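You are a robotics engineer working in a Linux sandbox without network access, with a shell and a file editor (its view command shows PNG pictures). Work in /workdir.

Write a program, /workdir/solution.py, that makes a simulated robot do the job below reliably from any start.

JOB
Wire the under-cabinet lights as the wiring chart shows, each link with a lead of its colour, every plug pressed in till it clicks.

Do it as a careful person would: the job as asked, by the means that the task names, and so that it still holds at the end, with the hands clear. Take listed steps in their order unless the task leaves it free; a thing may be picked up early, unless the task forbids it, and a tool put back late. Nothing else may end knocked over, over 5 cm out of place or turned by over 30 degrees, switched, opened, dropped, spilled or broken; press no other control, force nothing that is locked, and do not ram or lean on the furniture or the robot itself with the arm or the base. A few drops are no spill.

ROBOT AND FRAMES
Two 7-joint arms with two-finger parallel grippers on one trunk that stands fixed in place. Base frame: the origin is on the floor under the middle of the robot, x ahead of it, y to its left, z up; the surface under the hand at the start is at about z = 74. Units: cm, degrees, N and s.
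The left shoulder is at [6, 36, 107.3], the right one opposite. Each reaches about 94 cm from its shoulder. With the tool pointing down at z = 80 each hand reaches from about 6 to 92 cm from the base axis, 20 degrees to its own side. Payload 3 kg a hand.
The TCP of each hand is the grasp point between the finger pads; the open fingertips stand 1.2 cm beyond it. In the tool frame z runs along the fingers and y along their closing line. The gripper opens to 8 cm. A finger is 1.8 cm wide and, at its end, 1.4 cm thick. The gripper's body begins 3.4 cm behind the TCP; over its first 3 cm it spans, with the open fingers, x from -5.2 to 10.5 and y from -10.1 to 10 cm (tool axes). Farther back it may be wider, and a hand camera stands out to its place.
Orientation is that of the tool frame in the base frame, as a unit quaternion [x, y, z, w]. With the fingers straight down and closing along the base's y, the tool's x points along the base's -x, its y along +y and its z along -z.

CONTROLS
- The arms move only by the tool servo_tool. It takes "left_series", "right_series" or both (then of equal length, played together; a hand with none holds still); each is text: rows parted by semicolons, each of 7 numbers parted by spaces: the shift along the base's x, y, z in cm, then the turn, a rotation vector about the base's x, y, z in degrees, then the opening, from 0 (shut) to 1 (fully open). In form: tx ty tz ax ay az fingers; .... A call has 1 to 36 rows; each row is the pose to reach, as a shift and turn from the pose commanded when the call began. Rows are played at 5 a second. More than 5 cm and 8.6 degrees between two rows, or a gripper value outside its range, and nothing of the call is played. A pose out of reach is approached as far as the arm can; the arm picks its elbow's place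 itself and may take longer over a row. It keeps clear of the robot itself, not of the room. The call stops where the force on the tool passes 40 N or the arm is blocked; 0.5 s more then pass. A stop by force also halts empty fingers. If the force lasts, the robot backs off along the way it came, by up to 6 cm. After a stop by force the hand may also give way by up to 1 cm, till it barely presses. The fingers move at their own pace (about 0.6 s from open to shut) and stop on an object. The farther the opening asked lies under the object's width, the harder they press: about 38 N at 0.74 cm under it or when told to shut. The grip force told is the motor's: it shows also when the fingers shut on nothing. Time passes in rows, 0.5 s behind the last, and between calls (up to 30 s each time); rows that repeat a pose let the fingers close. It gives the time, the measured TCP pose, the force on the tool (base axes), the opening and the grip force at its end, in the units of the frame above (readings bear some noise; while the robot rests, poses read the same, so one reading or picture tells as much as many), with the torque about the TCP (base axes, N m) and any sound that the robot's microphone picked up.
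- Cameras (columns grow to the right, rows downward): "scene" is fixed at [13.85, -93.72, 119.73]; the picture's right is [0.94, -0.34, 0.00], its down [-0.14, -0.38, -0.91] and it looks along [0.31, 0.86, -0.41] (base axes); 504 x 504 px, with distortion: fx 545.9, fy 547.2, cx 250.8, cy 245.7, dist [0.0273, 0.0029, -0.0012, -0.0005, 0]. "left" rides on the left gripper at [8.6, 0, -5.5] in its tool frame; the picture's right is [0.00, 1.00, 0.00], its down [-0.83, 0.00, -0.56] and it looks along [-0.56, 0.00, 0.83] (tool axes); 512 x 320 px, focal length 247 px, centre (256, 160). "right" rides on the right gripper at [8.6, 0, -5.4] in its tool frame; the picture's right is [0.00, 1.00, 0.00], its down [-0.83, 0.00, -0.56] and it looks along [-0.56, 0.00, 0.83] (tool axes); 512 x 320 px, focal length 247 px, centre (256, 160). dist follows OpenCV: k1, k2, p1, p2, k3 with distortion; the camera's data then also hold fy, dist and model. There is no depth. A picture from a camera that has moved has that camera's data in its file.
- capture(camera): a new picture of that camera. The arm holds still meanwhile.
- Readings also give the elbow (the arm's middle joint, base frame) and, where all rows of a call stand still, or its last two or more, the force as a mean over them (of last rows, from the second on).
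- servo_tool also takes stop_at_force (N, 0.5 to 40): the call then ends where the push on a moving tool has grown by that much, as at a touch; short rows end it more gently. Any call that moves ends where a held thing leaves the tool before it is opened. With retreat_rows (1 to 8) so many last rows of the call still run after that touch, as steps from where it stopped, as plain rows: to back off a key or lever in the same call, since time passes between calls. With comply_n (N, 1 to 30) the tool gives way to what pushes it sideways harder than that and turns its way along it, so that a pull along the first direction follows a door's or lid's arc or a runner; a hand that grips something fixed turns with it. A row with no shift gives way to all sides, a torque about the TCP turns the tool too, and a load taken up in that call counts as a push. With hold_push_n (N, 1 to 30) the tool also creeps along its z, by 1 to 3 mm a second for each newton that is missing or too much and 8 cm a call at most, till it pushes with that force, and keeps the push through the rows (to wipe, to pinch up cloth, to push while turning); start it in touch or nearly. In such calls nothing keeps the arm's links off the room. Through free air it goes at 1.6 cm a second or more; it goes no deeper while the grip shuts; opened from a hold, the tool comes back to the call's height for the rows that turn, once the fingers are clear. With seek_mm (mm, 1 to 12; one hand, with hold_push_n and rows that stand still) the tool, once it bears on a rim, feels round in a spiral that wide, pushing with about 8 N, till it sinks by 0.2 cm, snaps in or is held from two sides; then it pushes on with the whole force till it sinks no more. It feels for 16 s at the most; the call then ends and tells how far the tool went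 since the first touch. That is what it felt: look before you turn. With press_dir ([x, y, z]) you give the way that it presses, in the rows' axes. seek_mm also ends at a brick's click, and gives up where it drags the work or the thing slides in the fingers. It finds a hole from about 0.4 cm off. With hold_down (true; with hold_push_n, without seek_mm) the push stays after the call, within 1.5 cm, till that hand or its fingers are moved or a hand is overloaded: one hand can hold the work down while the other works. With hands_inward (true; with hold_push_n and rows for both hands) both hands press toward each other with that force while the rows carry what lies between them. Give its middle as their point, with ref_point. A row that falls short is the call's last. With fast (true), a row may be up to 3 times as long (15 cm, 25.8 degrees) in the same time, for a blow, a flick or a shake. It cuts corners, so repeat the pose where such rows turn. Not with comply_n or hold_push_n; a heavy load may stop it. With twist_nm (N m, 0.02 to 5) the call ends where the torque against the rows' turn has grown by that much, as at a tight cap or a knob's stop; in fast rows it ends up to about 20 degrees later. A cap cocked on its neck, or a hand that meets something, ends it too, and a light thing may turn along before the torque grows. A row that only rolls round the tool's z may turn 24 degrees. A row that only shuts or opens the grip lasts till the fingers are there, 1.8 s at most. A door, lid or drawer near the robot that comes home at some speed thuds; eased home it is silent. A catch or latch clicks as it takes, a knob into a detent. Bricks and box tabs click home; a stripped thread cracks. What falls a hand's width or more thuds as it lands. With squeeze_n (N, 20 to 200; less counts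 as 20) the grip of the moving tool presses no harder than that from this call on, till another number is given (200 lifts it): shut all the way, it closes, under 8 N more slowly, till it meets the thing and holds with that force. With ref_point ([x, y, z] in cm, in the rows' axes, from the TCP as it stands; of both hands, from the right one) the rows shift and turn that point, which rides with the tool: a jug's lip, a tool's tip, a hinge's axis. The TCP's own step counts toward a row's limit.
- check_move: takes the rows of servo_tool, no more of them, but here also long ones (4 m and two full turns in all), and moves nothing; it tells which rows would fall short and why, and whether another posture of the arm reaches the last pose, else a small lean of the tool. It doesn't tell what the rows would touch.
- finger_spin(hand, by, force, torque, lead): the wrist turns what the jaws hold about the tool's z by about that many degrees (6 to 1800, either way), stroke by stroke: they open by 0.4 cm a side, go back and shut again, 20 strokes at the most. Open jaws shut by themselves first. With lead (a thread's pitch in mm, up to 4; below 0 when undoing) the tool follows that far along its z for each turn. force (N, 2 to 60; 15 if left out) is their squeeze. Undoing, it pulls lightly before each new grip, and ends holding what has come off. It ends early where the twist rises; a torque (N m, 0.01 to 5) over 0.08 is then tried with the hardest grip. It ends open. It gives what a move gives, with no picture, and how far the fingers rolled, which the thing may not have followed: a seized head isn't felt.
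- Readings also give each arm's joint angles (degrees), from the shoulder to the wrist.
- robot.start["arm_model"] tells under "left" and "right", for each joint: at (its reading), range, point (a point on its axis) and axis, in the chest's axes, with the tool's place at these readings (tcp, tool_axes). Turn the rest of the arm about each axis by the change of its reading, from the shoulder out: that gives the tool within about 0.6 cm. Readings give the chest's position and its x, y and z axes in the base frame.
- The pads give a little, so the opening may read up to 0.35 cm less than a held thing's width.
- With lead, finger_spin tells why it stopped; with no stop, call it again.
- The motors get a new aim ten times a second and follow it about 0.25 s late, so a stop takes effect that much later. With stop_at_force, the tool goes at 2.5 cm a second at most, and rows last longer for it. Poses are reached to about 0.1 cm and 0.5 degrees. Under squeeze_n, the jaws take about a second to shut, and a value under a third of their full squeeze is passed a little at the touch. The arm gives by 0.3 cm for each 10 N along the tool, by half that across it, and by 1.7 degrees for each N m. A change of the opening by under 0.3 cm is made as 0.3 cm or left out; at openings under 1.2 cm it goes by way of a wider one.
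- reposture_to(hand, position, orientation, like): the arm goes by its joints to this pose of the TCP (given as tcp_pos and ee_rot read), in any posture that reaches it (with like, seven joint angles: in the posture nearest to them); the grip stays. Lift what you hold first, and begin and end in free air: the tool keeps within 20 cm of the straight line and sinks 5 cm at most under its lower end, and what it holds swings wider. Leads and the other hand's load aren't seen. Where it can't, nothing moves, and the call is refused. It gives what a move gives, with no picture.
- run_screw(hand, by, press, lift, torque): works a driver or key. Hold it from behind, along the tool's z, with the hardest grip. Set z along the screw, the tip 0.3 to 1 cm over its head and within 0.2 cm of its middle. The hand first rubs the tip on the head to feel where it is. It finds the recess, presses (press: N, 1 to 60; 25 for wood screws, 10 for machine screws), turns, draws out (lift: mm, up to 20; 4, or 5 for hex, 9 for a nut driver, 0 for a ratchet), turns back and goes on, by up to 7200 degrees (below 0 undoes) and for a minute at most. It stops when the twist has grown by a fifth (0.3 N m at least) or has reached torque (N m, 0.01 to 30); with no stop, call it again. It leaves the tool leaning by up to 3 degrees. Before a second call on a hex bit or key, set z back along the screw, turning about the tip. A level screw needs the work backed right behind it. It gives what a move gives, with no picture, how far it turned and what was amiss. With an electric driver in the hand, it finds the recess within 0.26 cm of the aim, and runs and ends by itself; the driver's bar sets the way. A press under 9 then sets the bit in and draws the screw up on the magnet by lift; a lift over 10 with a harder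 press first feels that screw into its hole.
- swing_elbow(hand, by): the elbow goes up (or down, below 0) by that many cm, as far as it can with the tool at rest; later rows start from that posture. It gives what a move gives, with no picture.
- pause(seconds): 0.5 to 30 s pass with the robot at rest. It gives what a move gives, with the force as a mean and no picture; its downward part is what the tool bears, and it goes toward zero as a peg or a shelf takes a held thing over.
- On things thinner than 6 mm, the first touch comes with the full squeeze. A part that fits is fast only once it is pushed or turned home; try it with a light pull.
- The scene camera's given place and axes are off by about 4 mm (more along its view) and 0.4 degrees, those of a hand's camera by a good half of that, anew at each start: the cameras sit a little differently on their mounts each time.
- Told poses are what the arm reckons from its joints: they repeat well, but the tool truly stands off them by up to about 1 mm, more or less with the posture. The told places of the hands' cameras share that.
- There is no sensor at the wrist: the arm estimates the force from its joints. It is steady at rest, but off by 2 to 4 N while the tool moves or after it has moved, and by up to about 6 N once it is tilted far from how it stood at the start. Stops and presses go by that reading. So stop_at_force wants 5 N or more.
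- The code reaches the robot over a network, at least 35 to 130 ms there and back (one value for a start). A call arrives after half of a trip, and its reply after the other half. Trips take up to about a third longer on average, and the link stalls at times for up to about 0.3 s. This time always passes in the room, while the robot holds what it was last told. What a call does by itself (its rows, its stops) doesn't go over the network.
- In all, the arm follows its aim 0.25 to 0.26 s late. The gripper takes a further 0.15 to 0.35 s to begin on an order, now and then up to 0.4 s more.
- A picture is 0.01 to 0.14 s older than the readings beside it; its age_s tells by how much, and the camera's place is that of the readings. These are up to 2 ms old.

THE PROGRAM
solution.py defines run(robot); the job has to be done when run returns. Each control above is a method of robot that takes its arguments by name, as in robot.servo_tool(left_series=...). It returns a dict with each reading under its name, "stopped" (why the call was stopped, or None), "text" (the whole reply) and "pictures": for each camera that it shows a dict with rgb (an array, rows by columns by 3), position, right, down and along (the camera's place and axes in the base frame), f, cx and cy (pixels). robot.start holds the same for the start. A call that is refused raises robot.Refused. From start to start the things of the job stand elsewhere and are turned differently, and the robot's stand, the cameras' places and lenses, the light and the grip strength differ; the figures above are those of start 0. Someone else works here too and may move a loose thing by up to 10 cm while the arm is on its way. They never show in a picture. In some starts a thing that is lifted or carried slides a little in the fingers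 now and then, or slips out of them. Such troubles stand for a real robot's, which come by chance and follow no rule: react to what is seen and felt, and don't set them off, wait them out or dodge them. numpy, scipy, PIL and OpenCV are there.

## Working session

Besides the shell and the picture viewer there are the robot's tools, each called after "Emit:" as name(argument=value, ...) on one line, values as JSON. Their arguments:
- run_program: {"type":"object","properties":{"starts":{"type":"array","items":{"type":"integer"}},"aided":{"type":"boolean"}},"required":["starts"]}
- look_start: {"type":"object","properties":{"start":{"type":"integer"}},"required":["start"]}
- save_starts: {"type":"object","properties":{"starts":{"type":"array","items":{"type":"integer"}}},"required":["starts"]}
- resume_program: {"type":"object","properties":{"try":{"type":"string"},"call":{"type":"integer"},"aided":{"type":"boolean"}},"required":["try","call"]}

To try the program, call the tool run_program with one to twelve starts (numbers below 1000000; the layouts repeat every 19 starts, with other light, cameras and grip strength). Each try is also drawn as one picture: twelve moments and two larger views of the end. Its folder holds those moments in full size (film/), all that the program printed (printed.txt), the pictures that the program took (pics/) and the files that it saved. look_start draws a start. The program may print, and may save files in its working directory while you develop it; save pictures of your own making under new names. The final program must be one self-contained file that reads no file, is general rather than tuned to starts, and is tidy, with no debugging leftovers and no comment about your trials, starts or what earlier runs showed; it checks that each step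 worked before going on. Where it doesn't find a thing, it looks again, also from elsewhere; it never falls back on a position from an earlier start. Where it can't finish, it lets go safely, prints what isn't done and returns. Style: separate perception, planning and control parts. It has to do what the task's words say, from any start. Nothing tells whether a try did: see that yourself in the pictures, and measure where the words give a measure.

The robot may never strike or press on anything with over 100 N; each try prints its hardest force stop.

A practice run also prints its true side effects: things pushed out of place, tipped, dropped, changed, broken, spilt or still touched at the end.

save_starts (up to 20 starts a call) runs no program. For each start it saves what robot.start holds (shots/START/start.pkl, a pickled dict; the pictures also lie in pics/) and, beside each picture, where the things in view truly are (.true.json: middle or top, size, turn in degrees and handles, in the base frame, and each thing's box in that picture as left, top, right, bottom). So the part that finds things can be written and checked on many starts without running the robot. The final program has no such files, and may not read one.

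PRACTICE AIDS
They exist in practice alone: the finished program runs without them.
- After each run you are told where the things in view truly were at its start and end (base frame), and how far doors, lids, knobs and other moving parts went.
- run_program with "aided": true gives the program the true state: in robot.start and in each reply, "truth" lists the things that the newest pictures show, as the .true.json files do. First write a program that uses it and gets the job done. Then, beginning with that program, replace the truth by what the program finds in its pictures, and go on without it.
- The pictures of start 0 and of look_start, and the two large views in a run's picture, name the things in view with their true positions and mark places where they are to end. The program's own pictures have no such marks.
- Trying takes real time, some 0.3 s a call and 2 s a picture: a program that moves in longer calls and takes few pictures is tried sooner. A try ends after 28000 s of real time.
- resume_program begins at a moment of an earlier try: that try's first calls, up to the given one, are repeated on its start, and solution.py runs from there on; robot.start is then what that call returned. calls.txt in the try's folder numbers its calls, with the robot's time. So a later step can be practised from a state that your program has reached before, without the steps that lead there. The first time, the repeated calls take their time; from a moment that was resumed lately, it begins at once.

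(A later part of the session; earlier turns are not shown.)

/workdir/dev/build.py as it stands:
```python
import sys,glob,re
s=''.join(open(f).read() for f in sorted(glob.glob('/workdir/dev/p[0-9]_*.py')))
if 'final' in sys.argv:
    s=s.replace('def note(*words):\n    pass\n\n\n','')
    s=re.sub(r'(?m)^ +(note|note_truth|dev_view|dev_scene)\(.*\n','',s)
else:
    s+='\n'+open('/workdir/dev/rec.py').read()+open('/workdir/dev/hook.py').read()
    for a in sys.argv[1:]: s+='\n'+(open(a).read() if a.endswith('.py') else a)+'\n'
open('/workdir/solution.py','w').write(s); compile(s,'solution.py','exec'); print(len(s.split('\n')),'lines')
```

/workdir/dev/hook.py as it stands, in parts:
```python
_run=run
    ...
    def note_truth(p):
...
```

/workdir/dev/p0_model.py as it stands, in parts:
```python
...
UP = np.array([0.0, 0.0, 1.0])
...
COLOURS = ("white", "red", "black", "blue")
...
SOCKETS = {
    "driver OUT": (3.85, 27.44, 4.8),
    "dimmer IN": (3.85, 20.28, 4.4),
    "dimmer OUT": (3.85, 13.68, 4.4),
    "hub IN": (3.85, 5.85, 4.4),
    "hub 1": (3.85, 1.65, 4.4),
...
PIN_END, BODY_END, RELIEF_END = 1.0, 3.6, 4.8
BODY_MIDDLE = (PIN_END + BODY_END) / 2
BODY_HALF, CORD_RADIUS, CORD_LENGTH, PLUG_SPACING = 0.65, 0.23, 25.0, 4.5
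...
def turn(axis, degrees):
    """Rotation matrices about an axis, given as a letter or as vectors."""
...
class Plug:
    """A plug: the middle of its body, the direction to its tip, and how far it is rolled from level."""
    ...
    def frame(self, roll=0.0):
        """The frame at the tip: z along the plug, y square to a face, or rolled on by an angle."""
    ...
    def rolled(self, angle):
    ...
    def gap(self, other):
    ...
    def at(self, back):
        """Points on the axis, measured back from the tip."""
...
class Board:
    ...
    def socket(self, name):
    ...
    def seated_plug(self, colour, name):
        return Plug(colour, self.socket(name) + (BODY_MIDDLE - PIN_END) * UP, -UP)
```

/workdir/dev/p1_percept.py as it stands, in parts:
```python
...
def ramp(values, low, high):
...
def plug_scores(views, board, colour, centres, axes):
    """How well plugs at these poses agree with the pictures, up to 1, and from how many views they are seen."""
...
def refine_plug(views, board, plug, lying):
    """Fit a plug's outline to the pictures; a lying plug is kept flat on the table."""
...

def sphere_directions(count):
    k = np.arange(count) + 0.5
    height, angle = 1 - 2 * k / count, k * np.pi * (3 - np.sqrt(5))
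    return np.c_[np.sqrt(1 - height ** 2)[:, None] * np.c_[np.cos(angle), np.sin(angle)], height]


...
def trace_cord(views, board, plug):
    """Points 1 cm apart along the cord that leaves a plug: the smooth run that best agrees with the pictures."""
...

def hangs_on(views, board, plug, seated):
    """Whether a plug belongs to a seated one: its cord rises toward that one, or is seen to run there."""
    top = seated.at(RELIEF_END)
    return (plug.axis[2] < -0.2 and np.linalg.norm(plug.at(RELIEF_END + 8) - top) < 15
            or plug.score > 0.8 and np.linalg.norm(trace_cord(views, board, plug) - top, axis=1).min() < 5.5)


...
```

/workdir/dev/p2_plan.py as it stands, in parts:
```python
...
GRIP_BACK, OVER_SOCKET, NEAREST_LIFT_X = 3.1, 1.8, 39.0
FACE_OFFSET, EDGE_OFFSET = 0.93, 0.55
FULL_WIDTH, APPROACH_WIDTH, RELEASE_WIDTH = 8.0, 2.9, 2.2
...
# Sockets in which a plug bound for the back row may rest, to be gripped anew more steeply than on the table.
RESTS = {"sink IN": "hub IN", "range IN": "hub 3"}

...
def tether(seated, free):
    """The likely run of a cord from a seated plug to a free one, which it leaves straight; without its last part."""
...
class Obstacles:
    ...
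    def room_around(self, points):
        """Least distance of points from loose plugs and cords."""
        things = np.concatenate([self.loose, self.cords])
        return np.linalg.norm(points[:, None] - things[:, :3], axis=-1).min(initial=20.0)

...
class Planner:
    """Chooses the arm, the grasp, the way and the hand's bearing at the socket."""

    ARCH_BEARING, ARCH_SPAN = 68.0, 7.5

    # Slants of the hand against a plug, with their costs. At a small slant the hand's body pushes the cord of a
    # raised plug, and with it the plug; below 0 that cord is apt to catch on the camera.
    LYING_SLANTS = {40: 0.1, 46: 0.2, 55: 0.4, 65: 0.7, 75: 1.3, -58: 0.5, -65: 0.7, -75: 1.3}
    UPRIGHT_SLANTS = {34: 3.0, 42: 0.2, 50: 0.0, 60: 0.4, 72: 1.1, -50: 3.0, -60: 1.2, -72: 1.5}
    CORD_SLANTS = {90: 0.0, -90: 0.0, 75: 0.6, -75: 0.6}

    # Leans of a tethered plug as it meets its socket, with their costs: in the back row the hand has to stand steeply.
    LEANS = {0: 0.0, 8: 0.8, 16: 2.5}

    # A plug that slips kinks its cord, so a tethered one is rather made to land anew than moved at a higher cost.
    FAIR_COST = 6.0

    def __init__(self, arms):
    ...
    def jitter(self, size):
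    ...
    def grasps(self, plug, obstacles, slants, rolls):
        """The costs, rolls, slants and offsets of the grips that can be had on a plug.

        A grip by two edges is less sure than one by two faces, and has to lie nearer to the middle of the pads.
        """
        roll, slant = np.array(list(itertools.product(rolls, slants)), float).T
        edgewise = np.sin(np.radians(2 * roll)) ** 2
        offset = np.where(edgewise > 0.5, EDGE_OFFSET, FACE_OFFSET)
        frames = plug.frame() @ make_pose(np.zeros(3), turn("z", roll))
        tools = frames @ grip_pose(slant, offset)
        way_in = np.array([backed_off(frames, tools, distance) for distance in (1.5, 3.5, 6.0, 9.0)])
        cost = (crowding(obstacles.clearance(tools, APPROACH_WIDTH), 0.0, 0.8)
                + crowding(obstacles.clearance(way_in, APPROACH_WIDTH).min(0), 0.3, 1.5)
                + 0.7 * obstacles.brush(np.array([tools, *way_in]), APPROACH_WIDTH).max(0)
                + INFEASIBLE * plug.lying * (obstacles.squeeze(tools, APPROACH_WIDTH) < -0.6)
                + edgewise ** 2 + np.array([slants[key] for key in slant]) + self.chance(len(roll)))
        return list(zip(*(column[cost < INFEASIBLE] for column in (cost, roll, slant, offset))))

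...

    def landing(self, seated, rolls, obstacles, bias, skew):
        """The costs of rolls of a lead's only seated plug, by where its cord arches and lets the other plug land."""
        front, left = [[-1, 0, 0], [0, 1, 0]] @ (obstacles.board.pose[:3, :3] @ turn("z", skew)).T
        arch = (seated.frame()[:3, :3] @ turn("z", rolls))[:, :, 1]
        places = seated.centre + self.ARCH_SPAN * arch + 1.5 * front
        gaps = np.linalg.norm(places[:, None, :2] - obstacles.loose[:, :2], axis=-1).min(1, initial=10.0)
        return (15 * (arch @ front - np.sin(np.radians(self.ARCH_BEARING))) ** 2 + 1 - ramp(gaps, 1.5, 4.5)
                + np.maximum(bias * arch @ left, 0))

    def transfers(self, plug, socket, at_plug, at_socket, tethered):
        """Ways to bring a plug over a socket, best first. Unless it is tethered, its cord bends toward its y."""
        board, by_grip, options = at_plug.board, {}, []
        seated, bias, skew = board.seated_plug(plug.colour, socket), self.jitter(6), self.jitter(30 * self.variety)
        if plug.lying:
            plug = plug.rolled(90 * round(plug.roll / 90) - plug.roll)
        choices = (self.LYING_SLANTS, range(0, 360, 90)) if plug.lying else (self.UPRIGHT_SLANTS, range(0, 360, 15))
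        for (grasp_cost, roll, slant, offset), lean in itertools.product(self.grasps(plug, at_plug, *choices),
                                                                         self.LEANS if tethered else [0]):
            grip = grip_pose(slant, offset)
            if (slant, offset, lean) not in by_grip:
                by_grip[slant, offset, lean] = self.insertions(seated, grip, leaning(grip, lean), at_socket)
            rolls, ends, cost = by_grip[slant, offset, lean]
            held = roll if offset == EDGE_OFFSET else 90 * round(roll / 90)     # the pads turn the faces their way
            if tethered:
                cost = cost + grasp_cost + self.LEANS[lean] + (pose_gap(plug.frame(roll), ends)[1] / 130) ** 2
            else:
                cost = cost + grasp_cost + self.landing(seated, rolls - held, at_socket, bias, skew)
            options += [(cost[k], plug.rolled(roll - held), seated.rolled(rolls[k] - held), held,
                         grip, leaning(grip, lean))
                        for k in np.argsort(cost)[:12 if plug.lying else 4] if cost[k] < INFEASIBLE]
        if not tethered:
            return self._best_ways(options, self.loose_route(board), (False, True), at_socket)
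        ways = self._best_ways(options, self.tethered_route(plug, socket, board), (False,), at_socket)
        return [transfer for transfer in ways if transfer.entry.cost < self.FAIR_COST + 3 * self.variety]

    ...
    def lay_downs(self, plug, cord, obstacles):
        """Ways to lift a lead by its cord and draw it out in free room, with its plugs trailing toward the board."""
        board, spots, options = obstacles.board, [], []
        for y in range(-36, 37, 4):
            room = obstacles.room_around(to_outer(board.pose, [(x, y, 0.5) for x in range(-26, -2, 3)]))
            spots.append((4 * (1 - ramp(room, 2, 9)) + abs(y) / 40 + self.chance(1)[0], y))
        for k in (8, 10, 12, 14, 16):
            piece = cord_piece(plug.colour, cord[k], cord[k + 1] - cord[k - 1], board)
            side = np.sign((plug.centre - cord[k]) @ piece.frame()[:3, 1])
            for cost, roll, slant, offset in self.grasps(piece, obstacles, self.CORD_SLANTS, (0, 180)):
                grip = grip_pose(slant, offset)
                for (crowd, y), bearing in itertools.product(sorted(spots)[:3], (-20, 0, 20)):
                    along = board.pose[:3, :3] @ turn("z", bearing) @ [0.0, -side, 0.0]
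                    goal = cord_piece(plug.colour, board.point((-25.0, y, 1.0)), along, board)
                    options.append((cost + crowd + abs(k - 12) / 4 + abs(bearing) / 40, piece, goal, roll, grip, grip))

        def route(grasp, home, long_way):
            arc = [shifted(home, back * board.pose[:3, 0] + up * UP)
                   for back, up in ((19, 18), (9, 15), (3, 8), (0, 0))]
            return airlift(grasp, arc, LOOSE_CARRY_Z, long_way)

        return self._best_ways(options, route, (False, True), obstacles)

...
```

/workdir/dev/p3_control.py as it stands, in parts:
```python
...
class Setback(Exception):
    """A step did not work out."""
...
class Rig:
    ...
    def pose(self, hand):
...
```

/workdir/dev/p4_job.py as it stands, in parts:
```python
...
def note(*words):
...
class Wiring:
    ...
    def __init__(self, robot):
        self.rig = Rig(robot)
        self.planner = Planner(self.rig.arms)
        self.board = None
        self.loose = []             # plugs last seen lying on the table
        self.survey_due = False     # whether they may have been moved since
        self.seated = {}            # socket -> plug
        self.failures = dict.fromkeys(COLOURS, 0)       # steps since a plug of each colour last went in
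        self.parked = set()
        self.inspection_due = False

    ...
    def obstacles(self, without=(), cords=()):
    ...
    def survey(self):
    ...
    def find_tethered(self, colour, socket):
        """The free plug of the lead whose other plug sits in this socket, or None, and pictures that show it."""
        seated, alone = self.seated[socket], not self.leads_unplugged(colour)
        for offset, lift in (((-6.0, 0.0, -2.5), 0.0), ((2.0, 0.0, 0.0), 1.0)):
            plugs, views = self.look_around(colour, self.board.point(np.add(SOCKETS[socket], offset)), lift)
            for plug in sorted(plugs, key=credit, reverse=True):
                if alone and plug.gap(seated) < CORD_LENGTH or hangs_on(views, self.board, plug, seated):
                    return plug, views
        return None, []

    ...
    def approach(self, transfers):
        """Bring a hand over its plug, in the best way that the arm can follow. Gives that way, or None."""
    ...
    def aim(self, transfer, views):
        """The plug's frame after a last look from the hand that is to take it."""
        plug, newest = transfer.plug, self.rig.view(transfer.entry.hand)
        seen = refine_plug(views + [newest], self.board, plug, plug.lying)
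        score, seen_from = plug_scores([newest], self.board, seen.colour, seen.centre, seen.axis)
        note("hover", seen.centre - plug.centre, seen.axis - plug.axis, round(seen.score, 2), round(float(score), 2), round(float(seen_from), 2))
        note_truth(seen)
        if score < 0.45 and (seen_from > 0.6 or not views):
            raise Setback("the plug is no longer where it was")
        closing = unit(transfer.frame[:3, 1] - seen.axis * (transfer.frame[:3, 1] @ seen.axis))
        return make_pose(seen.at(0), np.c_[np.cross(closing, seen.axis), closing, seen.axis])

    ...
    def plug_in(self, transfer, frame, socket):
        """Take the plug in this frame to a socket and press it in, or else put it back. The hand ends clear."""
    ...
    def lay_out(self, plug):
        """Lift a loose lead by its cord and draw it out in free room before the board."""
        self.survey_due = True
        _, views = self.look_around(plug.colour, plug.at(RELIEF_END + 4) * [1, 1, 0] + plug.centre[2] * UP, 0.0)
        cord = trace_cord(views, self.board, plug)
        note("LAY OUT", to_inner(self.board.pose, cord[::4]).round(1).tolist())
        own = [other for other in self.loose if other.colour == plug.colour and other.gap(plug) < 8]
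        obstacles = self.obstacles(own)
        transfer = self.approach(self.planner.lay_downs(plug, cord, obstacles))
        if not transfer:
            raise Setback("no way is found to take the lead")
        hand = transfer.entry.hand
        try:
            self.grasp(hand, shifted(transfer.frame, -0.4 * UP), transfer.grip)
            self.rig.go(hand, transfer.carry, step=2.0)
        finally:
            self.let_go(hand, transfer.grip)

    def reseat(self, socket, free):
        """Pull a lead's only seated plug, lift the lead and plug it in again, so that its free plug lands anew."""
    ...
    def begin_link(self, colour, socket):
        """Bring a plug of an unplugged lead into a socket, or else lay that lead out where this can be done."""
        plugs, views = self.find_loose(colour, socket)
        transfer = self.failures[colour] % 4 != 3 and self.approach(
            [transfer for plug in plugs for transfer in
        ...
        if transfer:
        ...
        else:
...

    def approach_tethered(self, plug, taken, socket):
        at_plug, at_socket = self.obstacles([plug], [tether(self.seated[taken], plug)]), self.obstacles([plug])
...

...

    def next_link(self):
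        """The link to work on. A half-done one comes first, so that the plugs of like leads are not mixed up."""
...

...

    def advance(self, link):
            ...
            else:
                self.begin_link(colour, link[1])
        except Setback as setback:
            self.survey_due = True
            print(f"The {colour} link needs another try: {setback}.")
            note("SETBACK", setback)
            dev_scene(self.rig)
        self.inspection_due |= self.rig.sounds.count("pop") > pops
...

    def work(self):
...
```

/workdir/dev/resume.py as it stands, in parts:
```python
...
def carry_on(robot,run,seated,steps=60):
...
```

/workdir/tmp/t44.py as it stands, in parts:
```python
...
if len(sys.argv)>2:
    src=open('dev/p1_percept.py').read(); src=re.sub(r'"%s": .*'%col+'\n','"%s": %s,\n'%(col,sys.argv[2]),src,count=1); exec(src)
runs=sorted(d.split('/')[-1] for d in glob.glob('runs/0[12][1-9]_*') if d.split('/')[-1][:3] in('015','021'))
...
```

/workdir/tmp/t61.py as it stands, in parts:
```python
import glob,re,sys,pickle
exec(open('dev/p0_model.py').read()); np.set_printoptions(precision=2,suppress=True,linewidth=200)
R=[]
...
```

```bash
cd /workdir && python - <<'E'
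import re
def sub(f,a,b):
    s=open(f).read(); assert s.count(a)==1,(f,a,s.count(a)); open(f,'w').write(s.replace(a,b))
P0,P1,P2,P4=('dev/p0_model.py','dev/p1_percept.py','dev/p2_plan.py','dev/p4_job.py')
sub(P0,'''        return Plug(colour, self.socket(name) + (BODY_MIDDLE - PIN_END) * UP, -UP)
''','''        return Plug(colour, self.socket(name) + (BODY_MIDDLE - PIN_END) * UP, -UP)

    def holds(self, plug):
        return any(plug.gap(self.seated_plug(plug.colour, name)) < 0.1 for name in SOCKETS)
''')
sub(P1,'''def hangs_on(views, board, plug, seated):
    """Whether a plug belongs to a seated one: its cord rises toward that one, or is seen to run there."""
    top = seated.at(RELIEF_END)
    return (plug.axis[2] < -0.2 and np.linalg.norm(plug.at(RELIEF_END + 8) - top) < 15
            or plug.score > 0.8 and np.linalg.norm(trace_cord(views, board, plug) - top, axis=1).min() < 5.5)
''','''def leads_to(cord, seated):
    return np.linalg.norm(cord - seated.at(RELIEF_END), axis=1).min() < 5.5


def hangs_on(plug, cord, seated):
    """Whether a plug belongs to a seated one: its cord rises toward that one, or was traced to it."""
    return (plug.axis[2] < -0.2 and np.linalg.norm(plug.at(RELIEF_END + 8) - seated.at(RELIEF_END)) < 15
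            or plug.score > 0.8 and leads_to(cord, seated))
''')
sub(P1,'''def sphere_directions(count):''','''def confirm_plug(views, board, plug):
    """A plug fitted anew to more pictures; unchanged where the fit strays, as onto a like plug behind it."""
    fitted = refine_plug(views, board, plug, plug.lying)
    before = float(plug_scores(views, board, plug.colour, plug.centre, plug.axis)[0])
    return fitted if fitted.score > before - 0.05 else plug


def sphere_directions(count):''')
sub(P2,'FACE_OFFSET, EDGE_OFFSET = 0.93, 0.55','FACE_OFFSET, SEATED_OFFSET, EDGE_OFFSET = 0.93, 0.75, 0.55')
sub(P2,"    ARCH_BEARING, ARCH_SPAN = 68.0, 7.5\n","    ARCH_BEARING = 68.0     # of a half-done link's cord from the board's edge, at which its free plug is best taken\n")
sub(P2,"    CORD_SLANTS =","    SEATED_SLANTS = {34: 0.3, 42: 0.1, 50: 0.0, 60: 0.3, -60: 1.2, -72: 1.5}\n    CORD_SLANTS =")
sub(P2,"UPRIGHT_SLANTS = {","RAISED_SLANTS = {")
sub(P2,'''        offset = np.where(edgewise > 0.5, EDGE_OFFSET, FACE_OFFSET)
''','''        offset = np.where(edgewise > 0.5, EDGE_OFFSET, SEATED_OFFSET if obstacles.board.holds(plug) else FACE_OFFSET)
''')
s=open(P2).read(); a=s.index('    def landing('); b=s.index('        for (grasp_cost, roll, slant, offset), lean')
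s=s[:a]+'''    def landing(self, seated, rolls, obstacles, bias, skew):
        """The costs of rolls of a lead's only seated plug, by where its cord arches and lets the other plug land.

        The arch sags to the side toward which it is turned; turned nearly straight ahead, it may sag to either.
        """
        front, left = [[-1, 0, 0], [0, 1, 0]] @ (obstacles.board.pose[:3, :3] @ turn("z", skew)).T
        arch = (seated.frame()[:3, :3] @ turn("z", rolls))[:, :, 1]
        cost = 15 * (arch @ front - np.sin(np.radians(self.ARCH_BEARING))) ** 2 + np.maximum(bias * arch @ left, 0)
        for side in (left, -left):
            places = seated.centre + 3.5 * arch + 4.3 * front + 3.2 * side - 4.5 * UP
            cost += 4 * (arch @ side > -0.42) * (1 - ramp(obstacles.room_around(places), 1.5, 5.0)) ** 2
        return cost

    def transfers(self, plug, socket, at_plug, at_socket, tethered):
        """Ways to bring a plug over a socket, best first. Unless it is tethered, its cord bends toward its y."""
        board, by_grip, options = at_plug.board, {}, []
        seated, bias, skew = board.seated_plug(plug.colour, socket), self.jitter(6), self.jitter(30 * self.variety)
        if plug.lying:
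            plug = plug.rolled(90 * round(plug.roll / 90) - plug.roll)
            choices = self.LYING_SLANTS, range(0, 360, 10 if tethered else 90)
        elif board.holds(plug):
            choices = self.SEATED_SLANTS, range(0, 360, 90)
        else:
            choices = self.RAISED_SLANTS, range(0, 360, 15)
'''+s[b:]
open(P2,'w').write(s)
sub(P2,'''        """Least distance of points from loose plugs and cords."""
        things = np.concatenate([self.loose, self.cords])
        return np.linalg.norm(points[:, None] - things[:, :3], axis=-1).min(initial=20.0)''','''        """Distance of points from the nearest loose plug or cord."""
        things = np.concatenate([self.loose, self.cords])
        return np.linalg.norm(points[:, None] - things[:, :3], axis=-1).min(1, initial=20.0)''')
sub(P2,"for x in range(-26, -2, 3)]))\n","for x in range(-26, -2, 3)])).min()\n")
# job
sub(P4,'''        """The free plug of the lead whose other plug sits in this socket, or None, and pictures that show it."""''','''        """The free plug of the lead whose other plug sits in this socket, or None, its cord, and pictures of it."""''')
sub(P4,'''                if alone and plug.gap(seated) < CORD_LENGTH or hangs_on(views, self.board, plug, seated):
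                    return plug, views
        return None, []''','''                cord = trace_cord(views, self.board, plug)
                if alone and plug.gap(seated) < CORD_LENGTH or hangs_on(plug, cord, seated):
                    return plug, cord[5:] if leads_to(cord, seated) else tether(seated, plug), views
        return None, None, []''')
sub(P4,"seen = refine_plug(views + [newest], self.board, plug, plug.lying)","seen = confirm_plug(views + [newest], self.board, plug)")
s=open(P4).read(); a=s.index('    def approach_tethered('); b=s.index('    def next_link(')
s=s[:a]+'''    def approach_tethered(self, plug, cord, socket):
        at_plug, at_socket = self.obstacles([plug], [cord]), self.obstacles([plug])
        return self.approach(self.planner.transfers(plug, socket, at_plug, at_socket, True))

    def finish_link(self, colour, taken, empty):
        """Bring the free plug of a half-done link into its socket, if need be by way of a rest, or let it land anew."""
        plug, cord, views = self.find_tethered(colour, taken)
        note_truth(plug) if plug else None
        if plug and self.setbacks[colour] % 4 != 3:
            transfer = self.approach_tethered(plug, cord, empty)
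            if transfer:
                return self.plug_in(transfer, self.aim(transfer, views), empty)
            rest = next((socket for socket in RESTS.get(empty, ()) if socket not in self.seated), None)
            if rest and (plug.axis[2] > -0.35 or self.failures[colour] > 0):
                transfer = self.approach_tethered(plug, cord, rest)
            if transfer:
                note("REST")
                self.plug_in(transfer, self.aim(transfer, views), rest)
                plug = self.seated.pop(rest)
                transfer = self.approach_tethered(plug, tether(self.seated[taken], plug), empty)
                if not transfer:
                    raise Setback("no way is found to take the plug from its rest")
                return self.plug_in(transfer, transfer.frame, empty)
        self.reseat(taken, plug)

'''+s[b:]
open(P4,'w').write(s)
sub(P2,'RESTS = {"sink IN": "hub IN", "range IN": "hub 3"}','RESTS = {"sink IN": ("hub IN", "hub 3"), "range IN": ("hub 3",), "range OUT": ("nook IN",)}')
sub(P4,"transfer = self.failures[colour] % 4 != 3 and self.approach(","transfer = self.setbacks[colour] % 4 != 3 and self.approach(")
sub(P4,'''        self.parked = set()
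''','''        self.setbacks = dict.fromkeys(COLOURS, 0)       # steps in a row that went wrong
        self.parked = set()
''')
sub(P4,'''                self.begin_link(colour, link[1])
        except Setback as setback:
            self.survey_due = True
''','''                self.begin_link(colour, link[1])
            self.setbacks[colour] = 0
        except Setback as setback:
            self.setbacks[colour] += 1
            self.survey_due = True
''')
E
cat dev/resume.py; cat tmp/e35.py; grep -n "room_around" dev/p*.py
```

```text
def restore(robot,run,seated=()):
    s=_pk.load(open('/workdir/shots/0/start.pkl','rb'))
    for k in s:
        if k not in robot.start and k!='truth': robot.start[k]=s[k]
    w=Wiring(robot); line=[l for l in open(f'/workdir/runs/{run}/trace.txt') if l.startswith('board [')][-1]
    w.board=Board(*map(float,re.search(r'board \[(.*?)\]',line)[1].split()))
    for h in HANDS: w.rig.mounts[h][:]=eval(re.search(h+r"': array\((\[.*?\])",line)[1])
    for col,sock,roll in seated: w.seated[sock]=w.board.seated_plug(col,sock).rolled(roll)
    for h in HANDS:
        if abs(w.rig.pose(h)[1,3])>58: w.parked.add(h)
    return w
def carry_on(robot,run,seated,steps=60):
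    w=restore(robot,run)
    for col,sock,y in seated: w.seated[sock]=w.board.seated_plug(col,sock).facing(np.array([y[0],y[1],0.]),1.0)
    w.survey_due=True; w.locate_board=lambda:None; w.STEPS=steps
    return w
def _run(robot):
    s=_pk.load(open('/workdir/shots/0/start.pkl','rb'))
    for k in s:
        if k not in robot.start and k!='truth': robot.start[k]=s[k]
    w=Wiring(robot); rig=w.rig; h=min(HANDS,key=lambda h:abs(rig.pose(h)[1,3])); rig.opening[h]=0.0
    rig.view(h); grip=grip_pose(42,.93); leant=leaning(grip,8); ends=shifted(rig.pose(h),-2.8*UP)@np.linalg.inv(leant)
    goal=Plug('white',ends[:3,3]+BODY_MIDDLE*UP,-UP)
    t=Transfer(Entry(h,None,None,0),None,goal,None,grip,None,None,ends@righted(grip,leant)); note('leans',t.leans)
    w.press_home(t); rig.set_fingers(h,RELEASE_WIDTH)
dev/p2_plan.py:102:    def room_around(self, points):
dev/p2_plan.py:385:            cost += 4 * (arch @ side > -0.42) * (1 - ramp(obstacles.room_around(places), 1.5, 5.0)) ** 2
dev/p2_plan.py:446:            room = obstacles.room_around(to_outer(board.pose, [(x, y, 0.5) for x in range(-26, -2, 3)])).min()
```

```bash
cd /workdir && cat > tmp/e36.py <<'E'
def _run(robot):
    p=robot.start['left_tcp_pos'],robot.start['right_tcp_pos']
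    run,y=RUN
    w=carry_on(robot,run,[('white','hub 2',y)],NSTEPS); w.failures['white']=1; w.setbacks['white']=1; w.survey(); w.work()
E
python dev/build.py dev/resume.py tmp/e36.py "RUN=('050_start105',(-1,0));NSTEPS=3"; grep -n "" runs/050_start105/calls.txt | sed -n 78,84p | cut -c1-120
```

```text
1844 lines
78:78 152.7 s servo_tool
79:79 160.8 s servo_tool
80:80 161.9 s servo_tool
81:81 162.0 s capture
82:82 166.3 s reposture_to
83:83 166.4 s check_move
84:84 167.8 s servo_tool
```

Emit:
resume_program(try="050_start105", call=80, aided=true)

```text
start 105: the program ran to its end; ended at 548 s after 169 calls; force stops 1, the hardest at 42 N; side effects: none; picture: runs/051_start105/film.png
truly, at the start (base frame, cm): black link lead middle [41.7, 26.3, 74.5]; black barrel plug middle [48.3, 32.2, 74.6], turned -62.0 degrees; black barrel plug middle [49.9, 28.6, 74.6], turned -60.0 degrees; red link lead middle [43.5, 21.0, 74.4]; red barrel plug middle [52.1, 21.8, 74.6], turned -100.0 degrees; red barrel plug middle [51.5, 17.2, 74.6], turned -100.0 degrees; white link lead middle [50.5, -0.6, 74.3]; white barrel plug middle [57.3, 4.9, 74.6], turned -65.0 degrees; white barrel plug middle [59.2, 0.8, 74.6], turned -65.0 degrees; white link lead middle [53.0, -8.8, 75.0]; white barrel plug middle [61.5, -7.0, 74.6], turned -95.0 degrees; white barrel plug middle [61.0, -11.4, 74.6], turned -95.0 degrees; white link lead middle [53.1, -23.7, 74.3]; white barrel plug middle [61.3, -26.7, 74.6], turned -125.0 degrees; white barrel plug middle [58.7, -30.4, 74.6], turned -125.0 degrees; blue link lead middle [44.3, -11.3, 74.3]
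truly, at the end (base frame, cm): black link lead middle [41.7, 26.3, 74.5]; black barrel plug middle [48.3, 32.2, 74.6], turned -62.0 degrees; black barrel plug middle [49.9, 28.6, 74.6], turned -60.0 degrees; red link lead middle [43.5, 21.0, 74.4]; red barrel plug middle [52.1, 21.8, 74.6], turned -100.0 degrees; red barrel plug middle [51.5, 17.2, 74.6], turned -100.0 degrees; white link lead middle [75.5, -3.9, 81.2]; white barrel plug middle [76.9, -6.0, 79.2], turned -161.0 degrees; white barrel plug middle [68.8, -1.6, 79.9], turned 2.0 degrees; white link lead middle [53.3, -8.3, 75.2]; white barrel plug middle [61.9, -6.7, 74.6], turned -98.0 degrees; white barrel plug middle [61.1, -11.4, 74.7], turned -98.0 degrees; white link lead middle [67.7, -3.9, 83.5]; white barrel plug middle [61.9, -1.9, 75.6], turned 70.0 degrees; white barrel plug middle [68.9, 2.7, 79.9], turned 29.0 degrees; blue link lead middle [44.3, -11.3, 74.3]
The white link needs another try: the plug does not go home.
Not done: the white link between hub 1 and sink IN.
Not done: the white link between hub 3 and nook IN.
Not done: the red link between dimmer OUT and hub IN.
Not done: the black link between driver OUT and dimmer IN.
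Not done: the blue link between corner IN and range OUT.
```

```bash
cd /workdir && ls && ls dev dev/old && wc -l dev/p*.py && ls -d */ | head -50; ls tries 2>/dev/null | tail -20
```

```text
dev
pics
runs
shots
solution.py
start0
tmp
dev:
base0.py
build.py
hook.py
land.py
load.py
old
p0_model.py
p1_percept.py
p2_plan.py
p3_control.py
p4_job.py
rec.py
resume.py
st.py
tr.py
vp.py
vs.py
vu.py
vv.py

dev/old:
p0_model.py
p1_percept.py
p2_plan.py
p3_control.py
p4_job.py
v010
v011
v015
v021
v028
v031
v036
v037
v050
  246 dev/p0_model.py
  428 dev/p1_percept.py
  492 dev/p2_plan.py
  116 dev/p3_control.py
  482 dev/p4_job.py
 1764 total
dev/
pics/
runs/
shots/
start0/
tmp/
```

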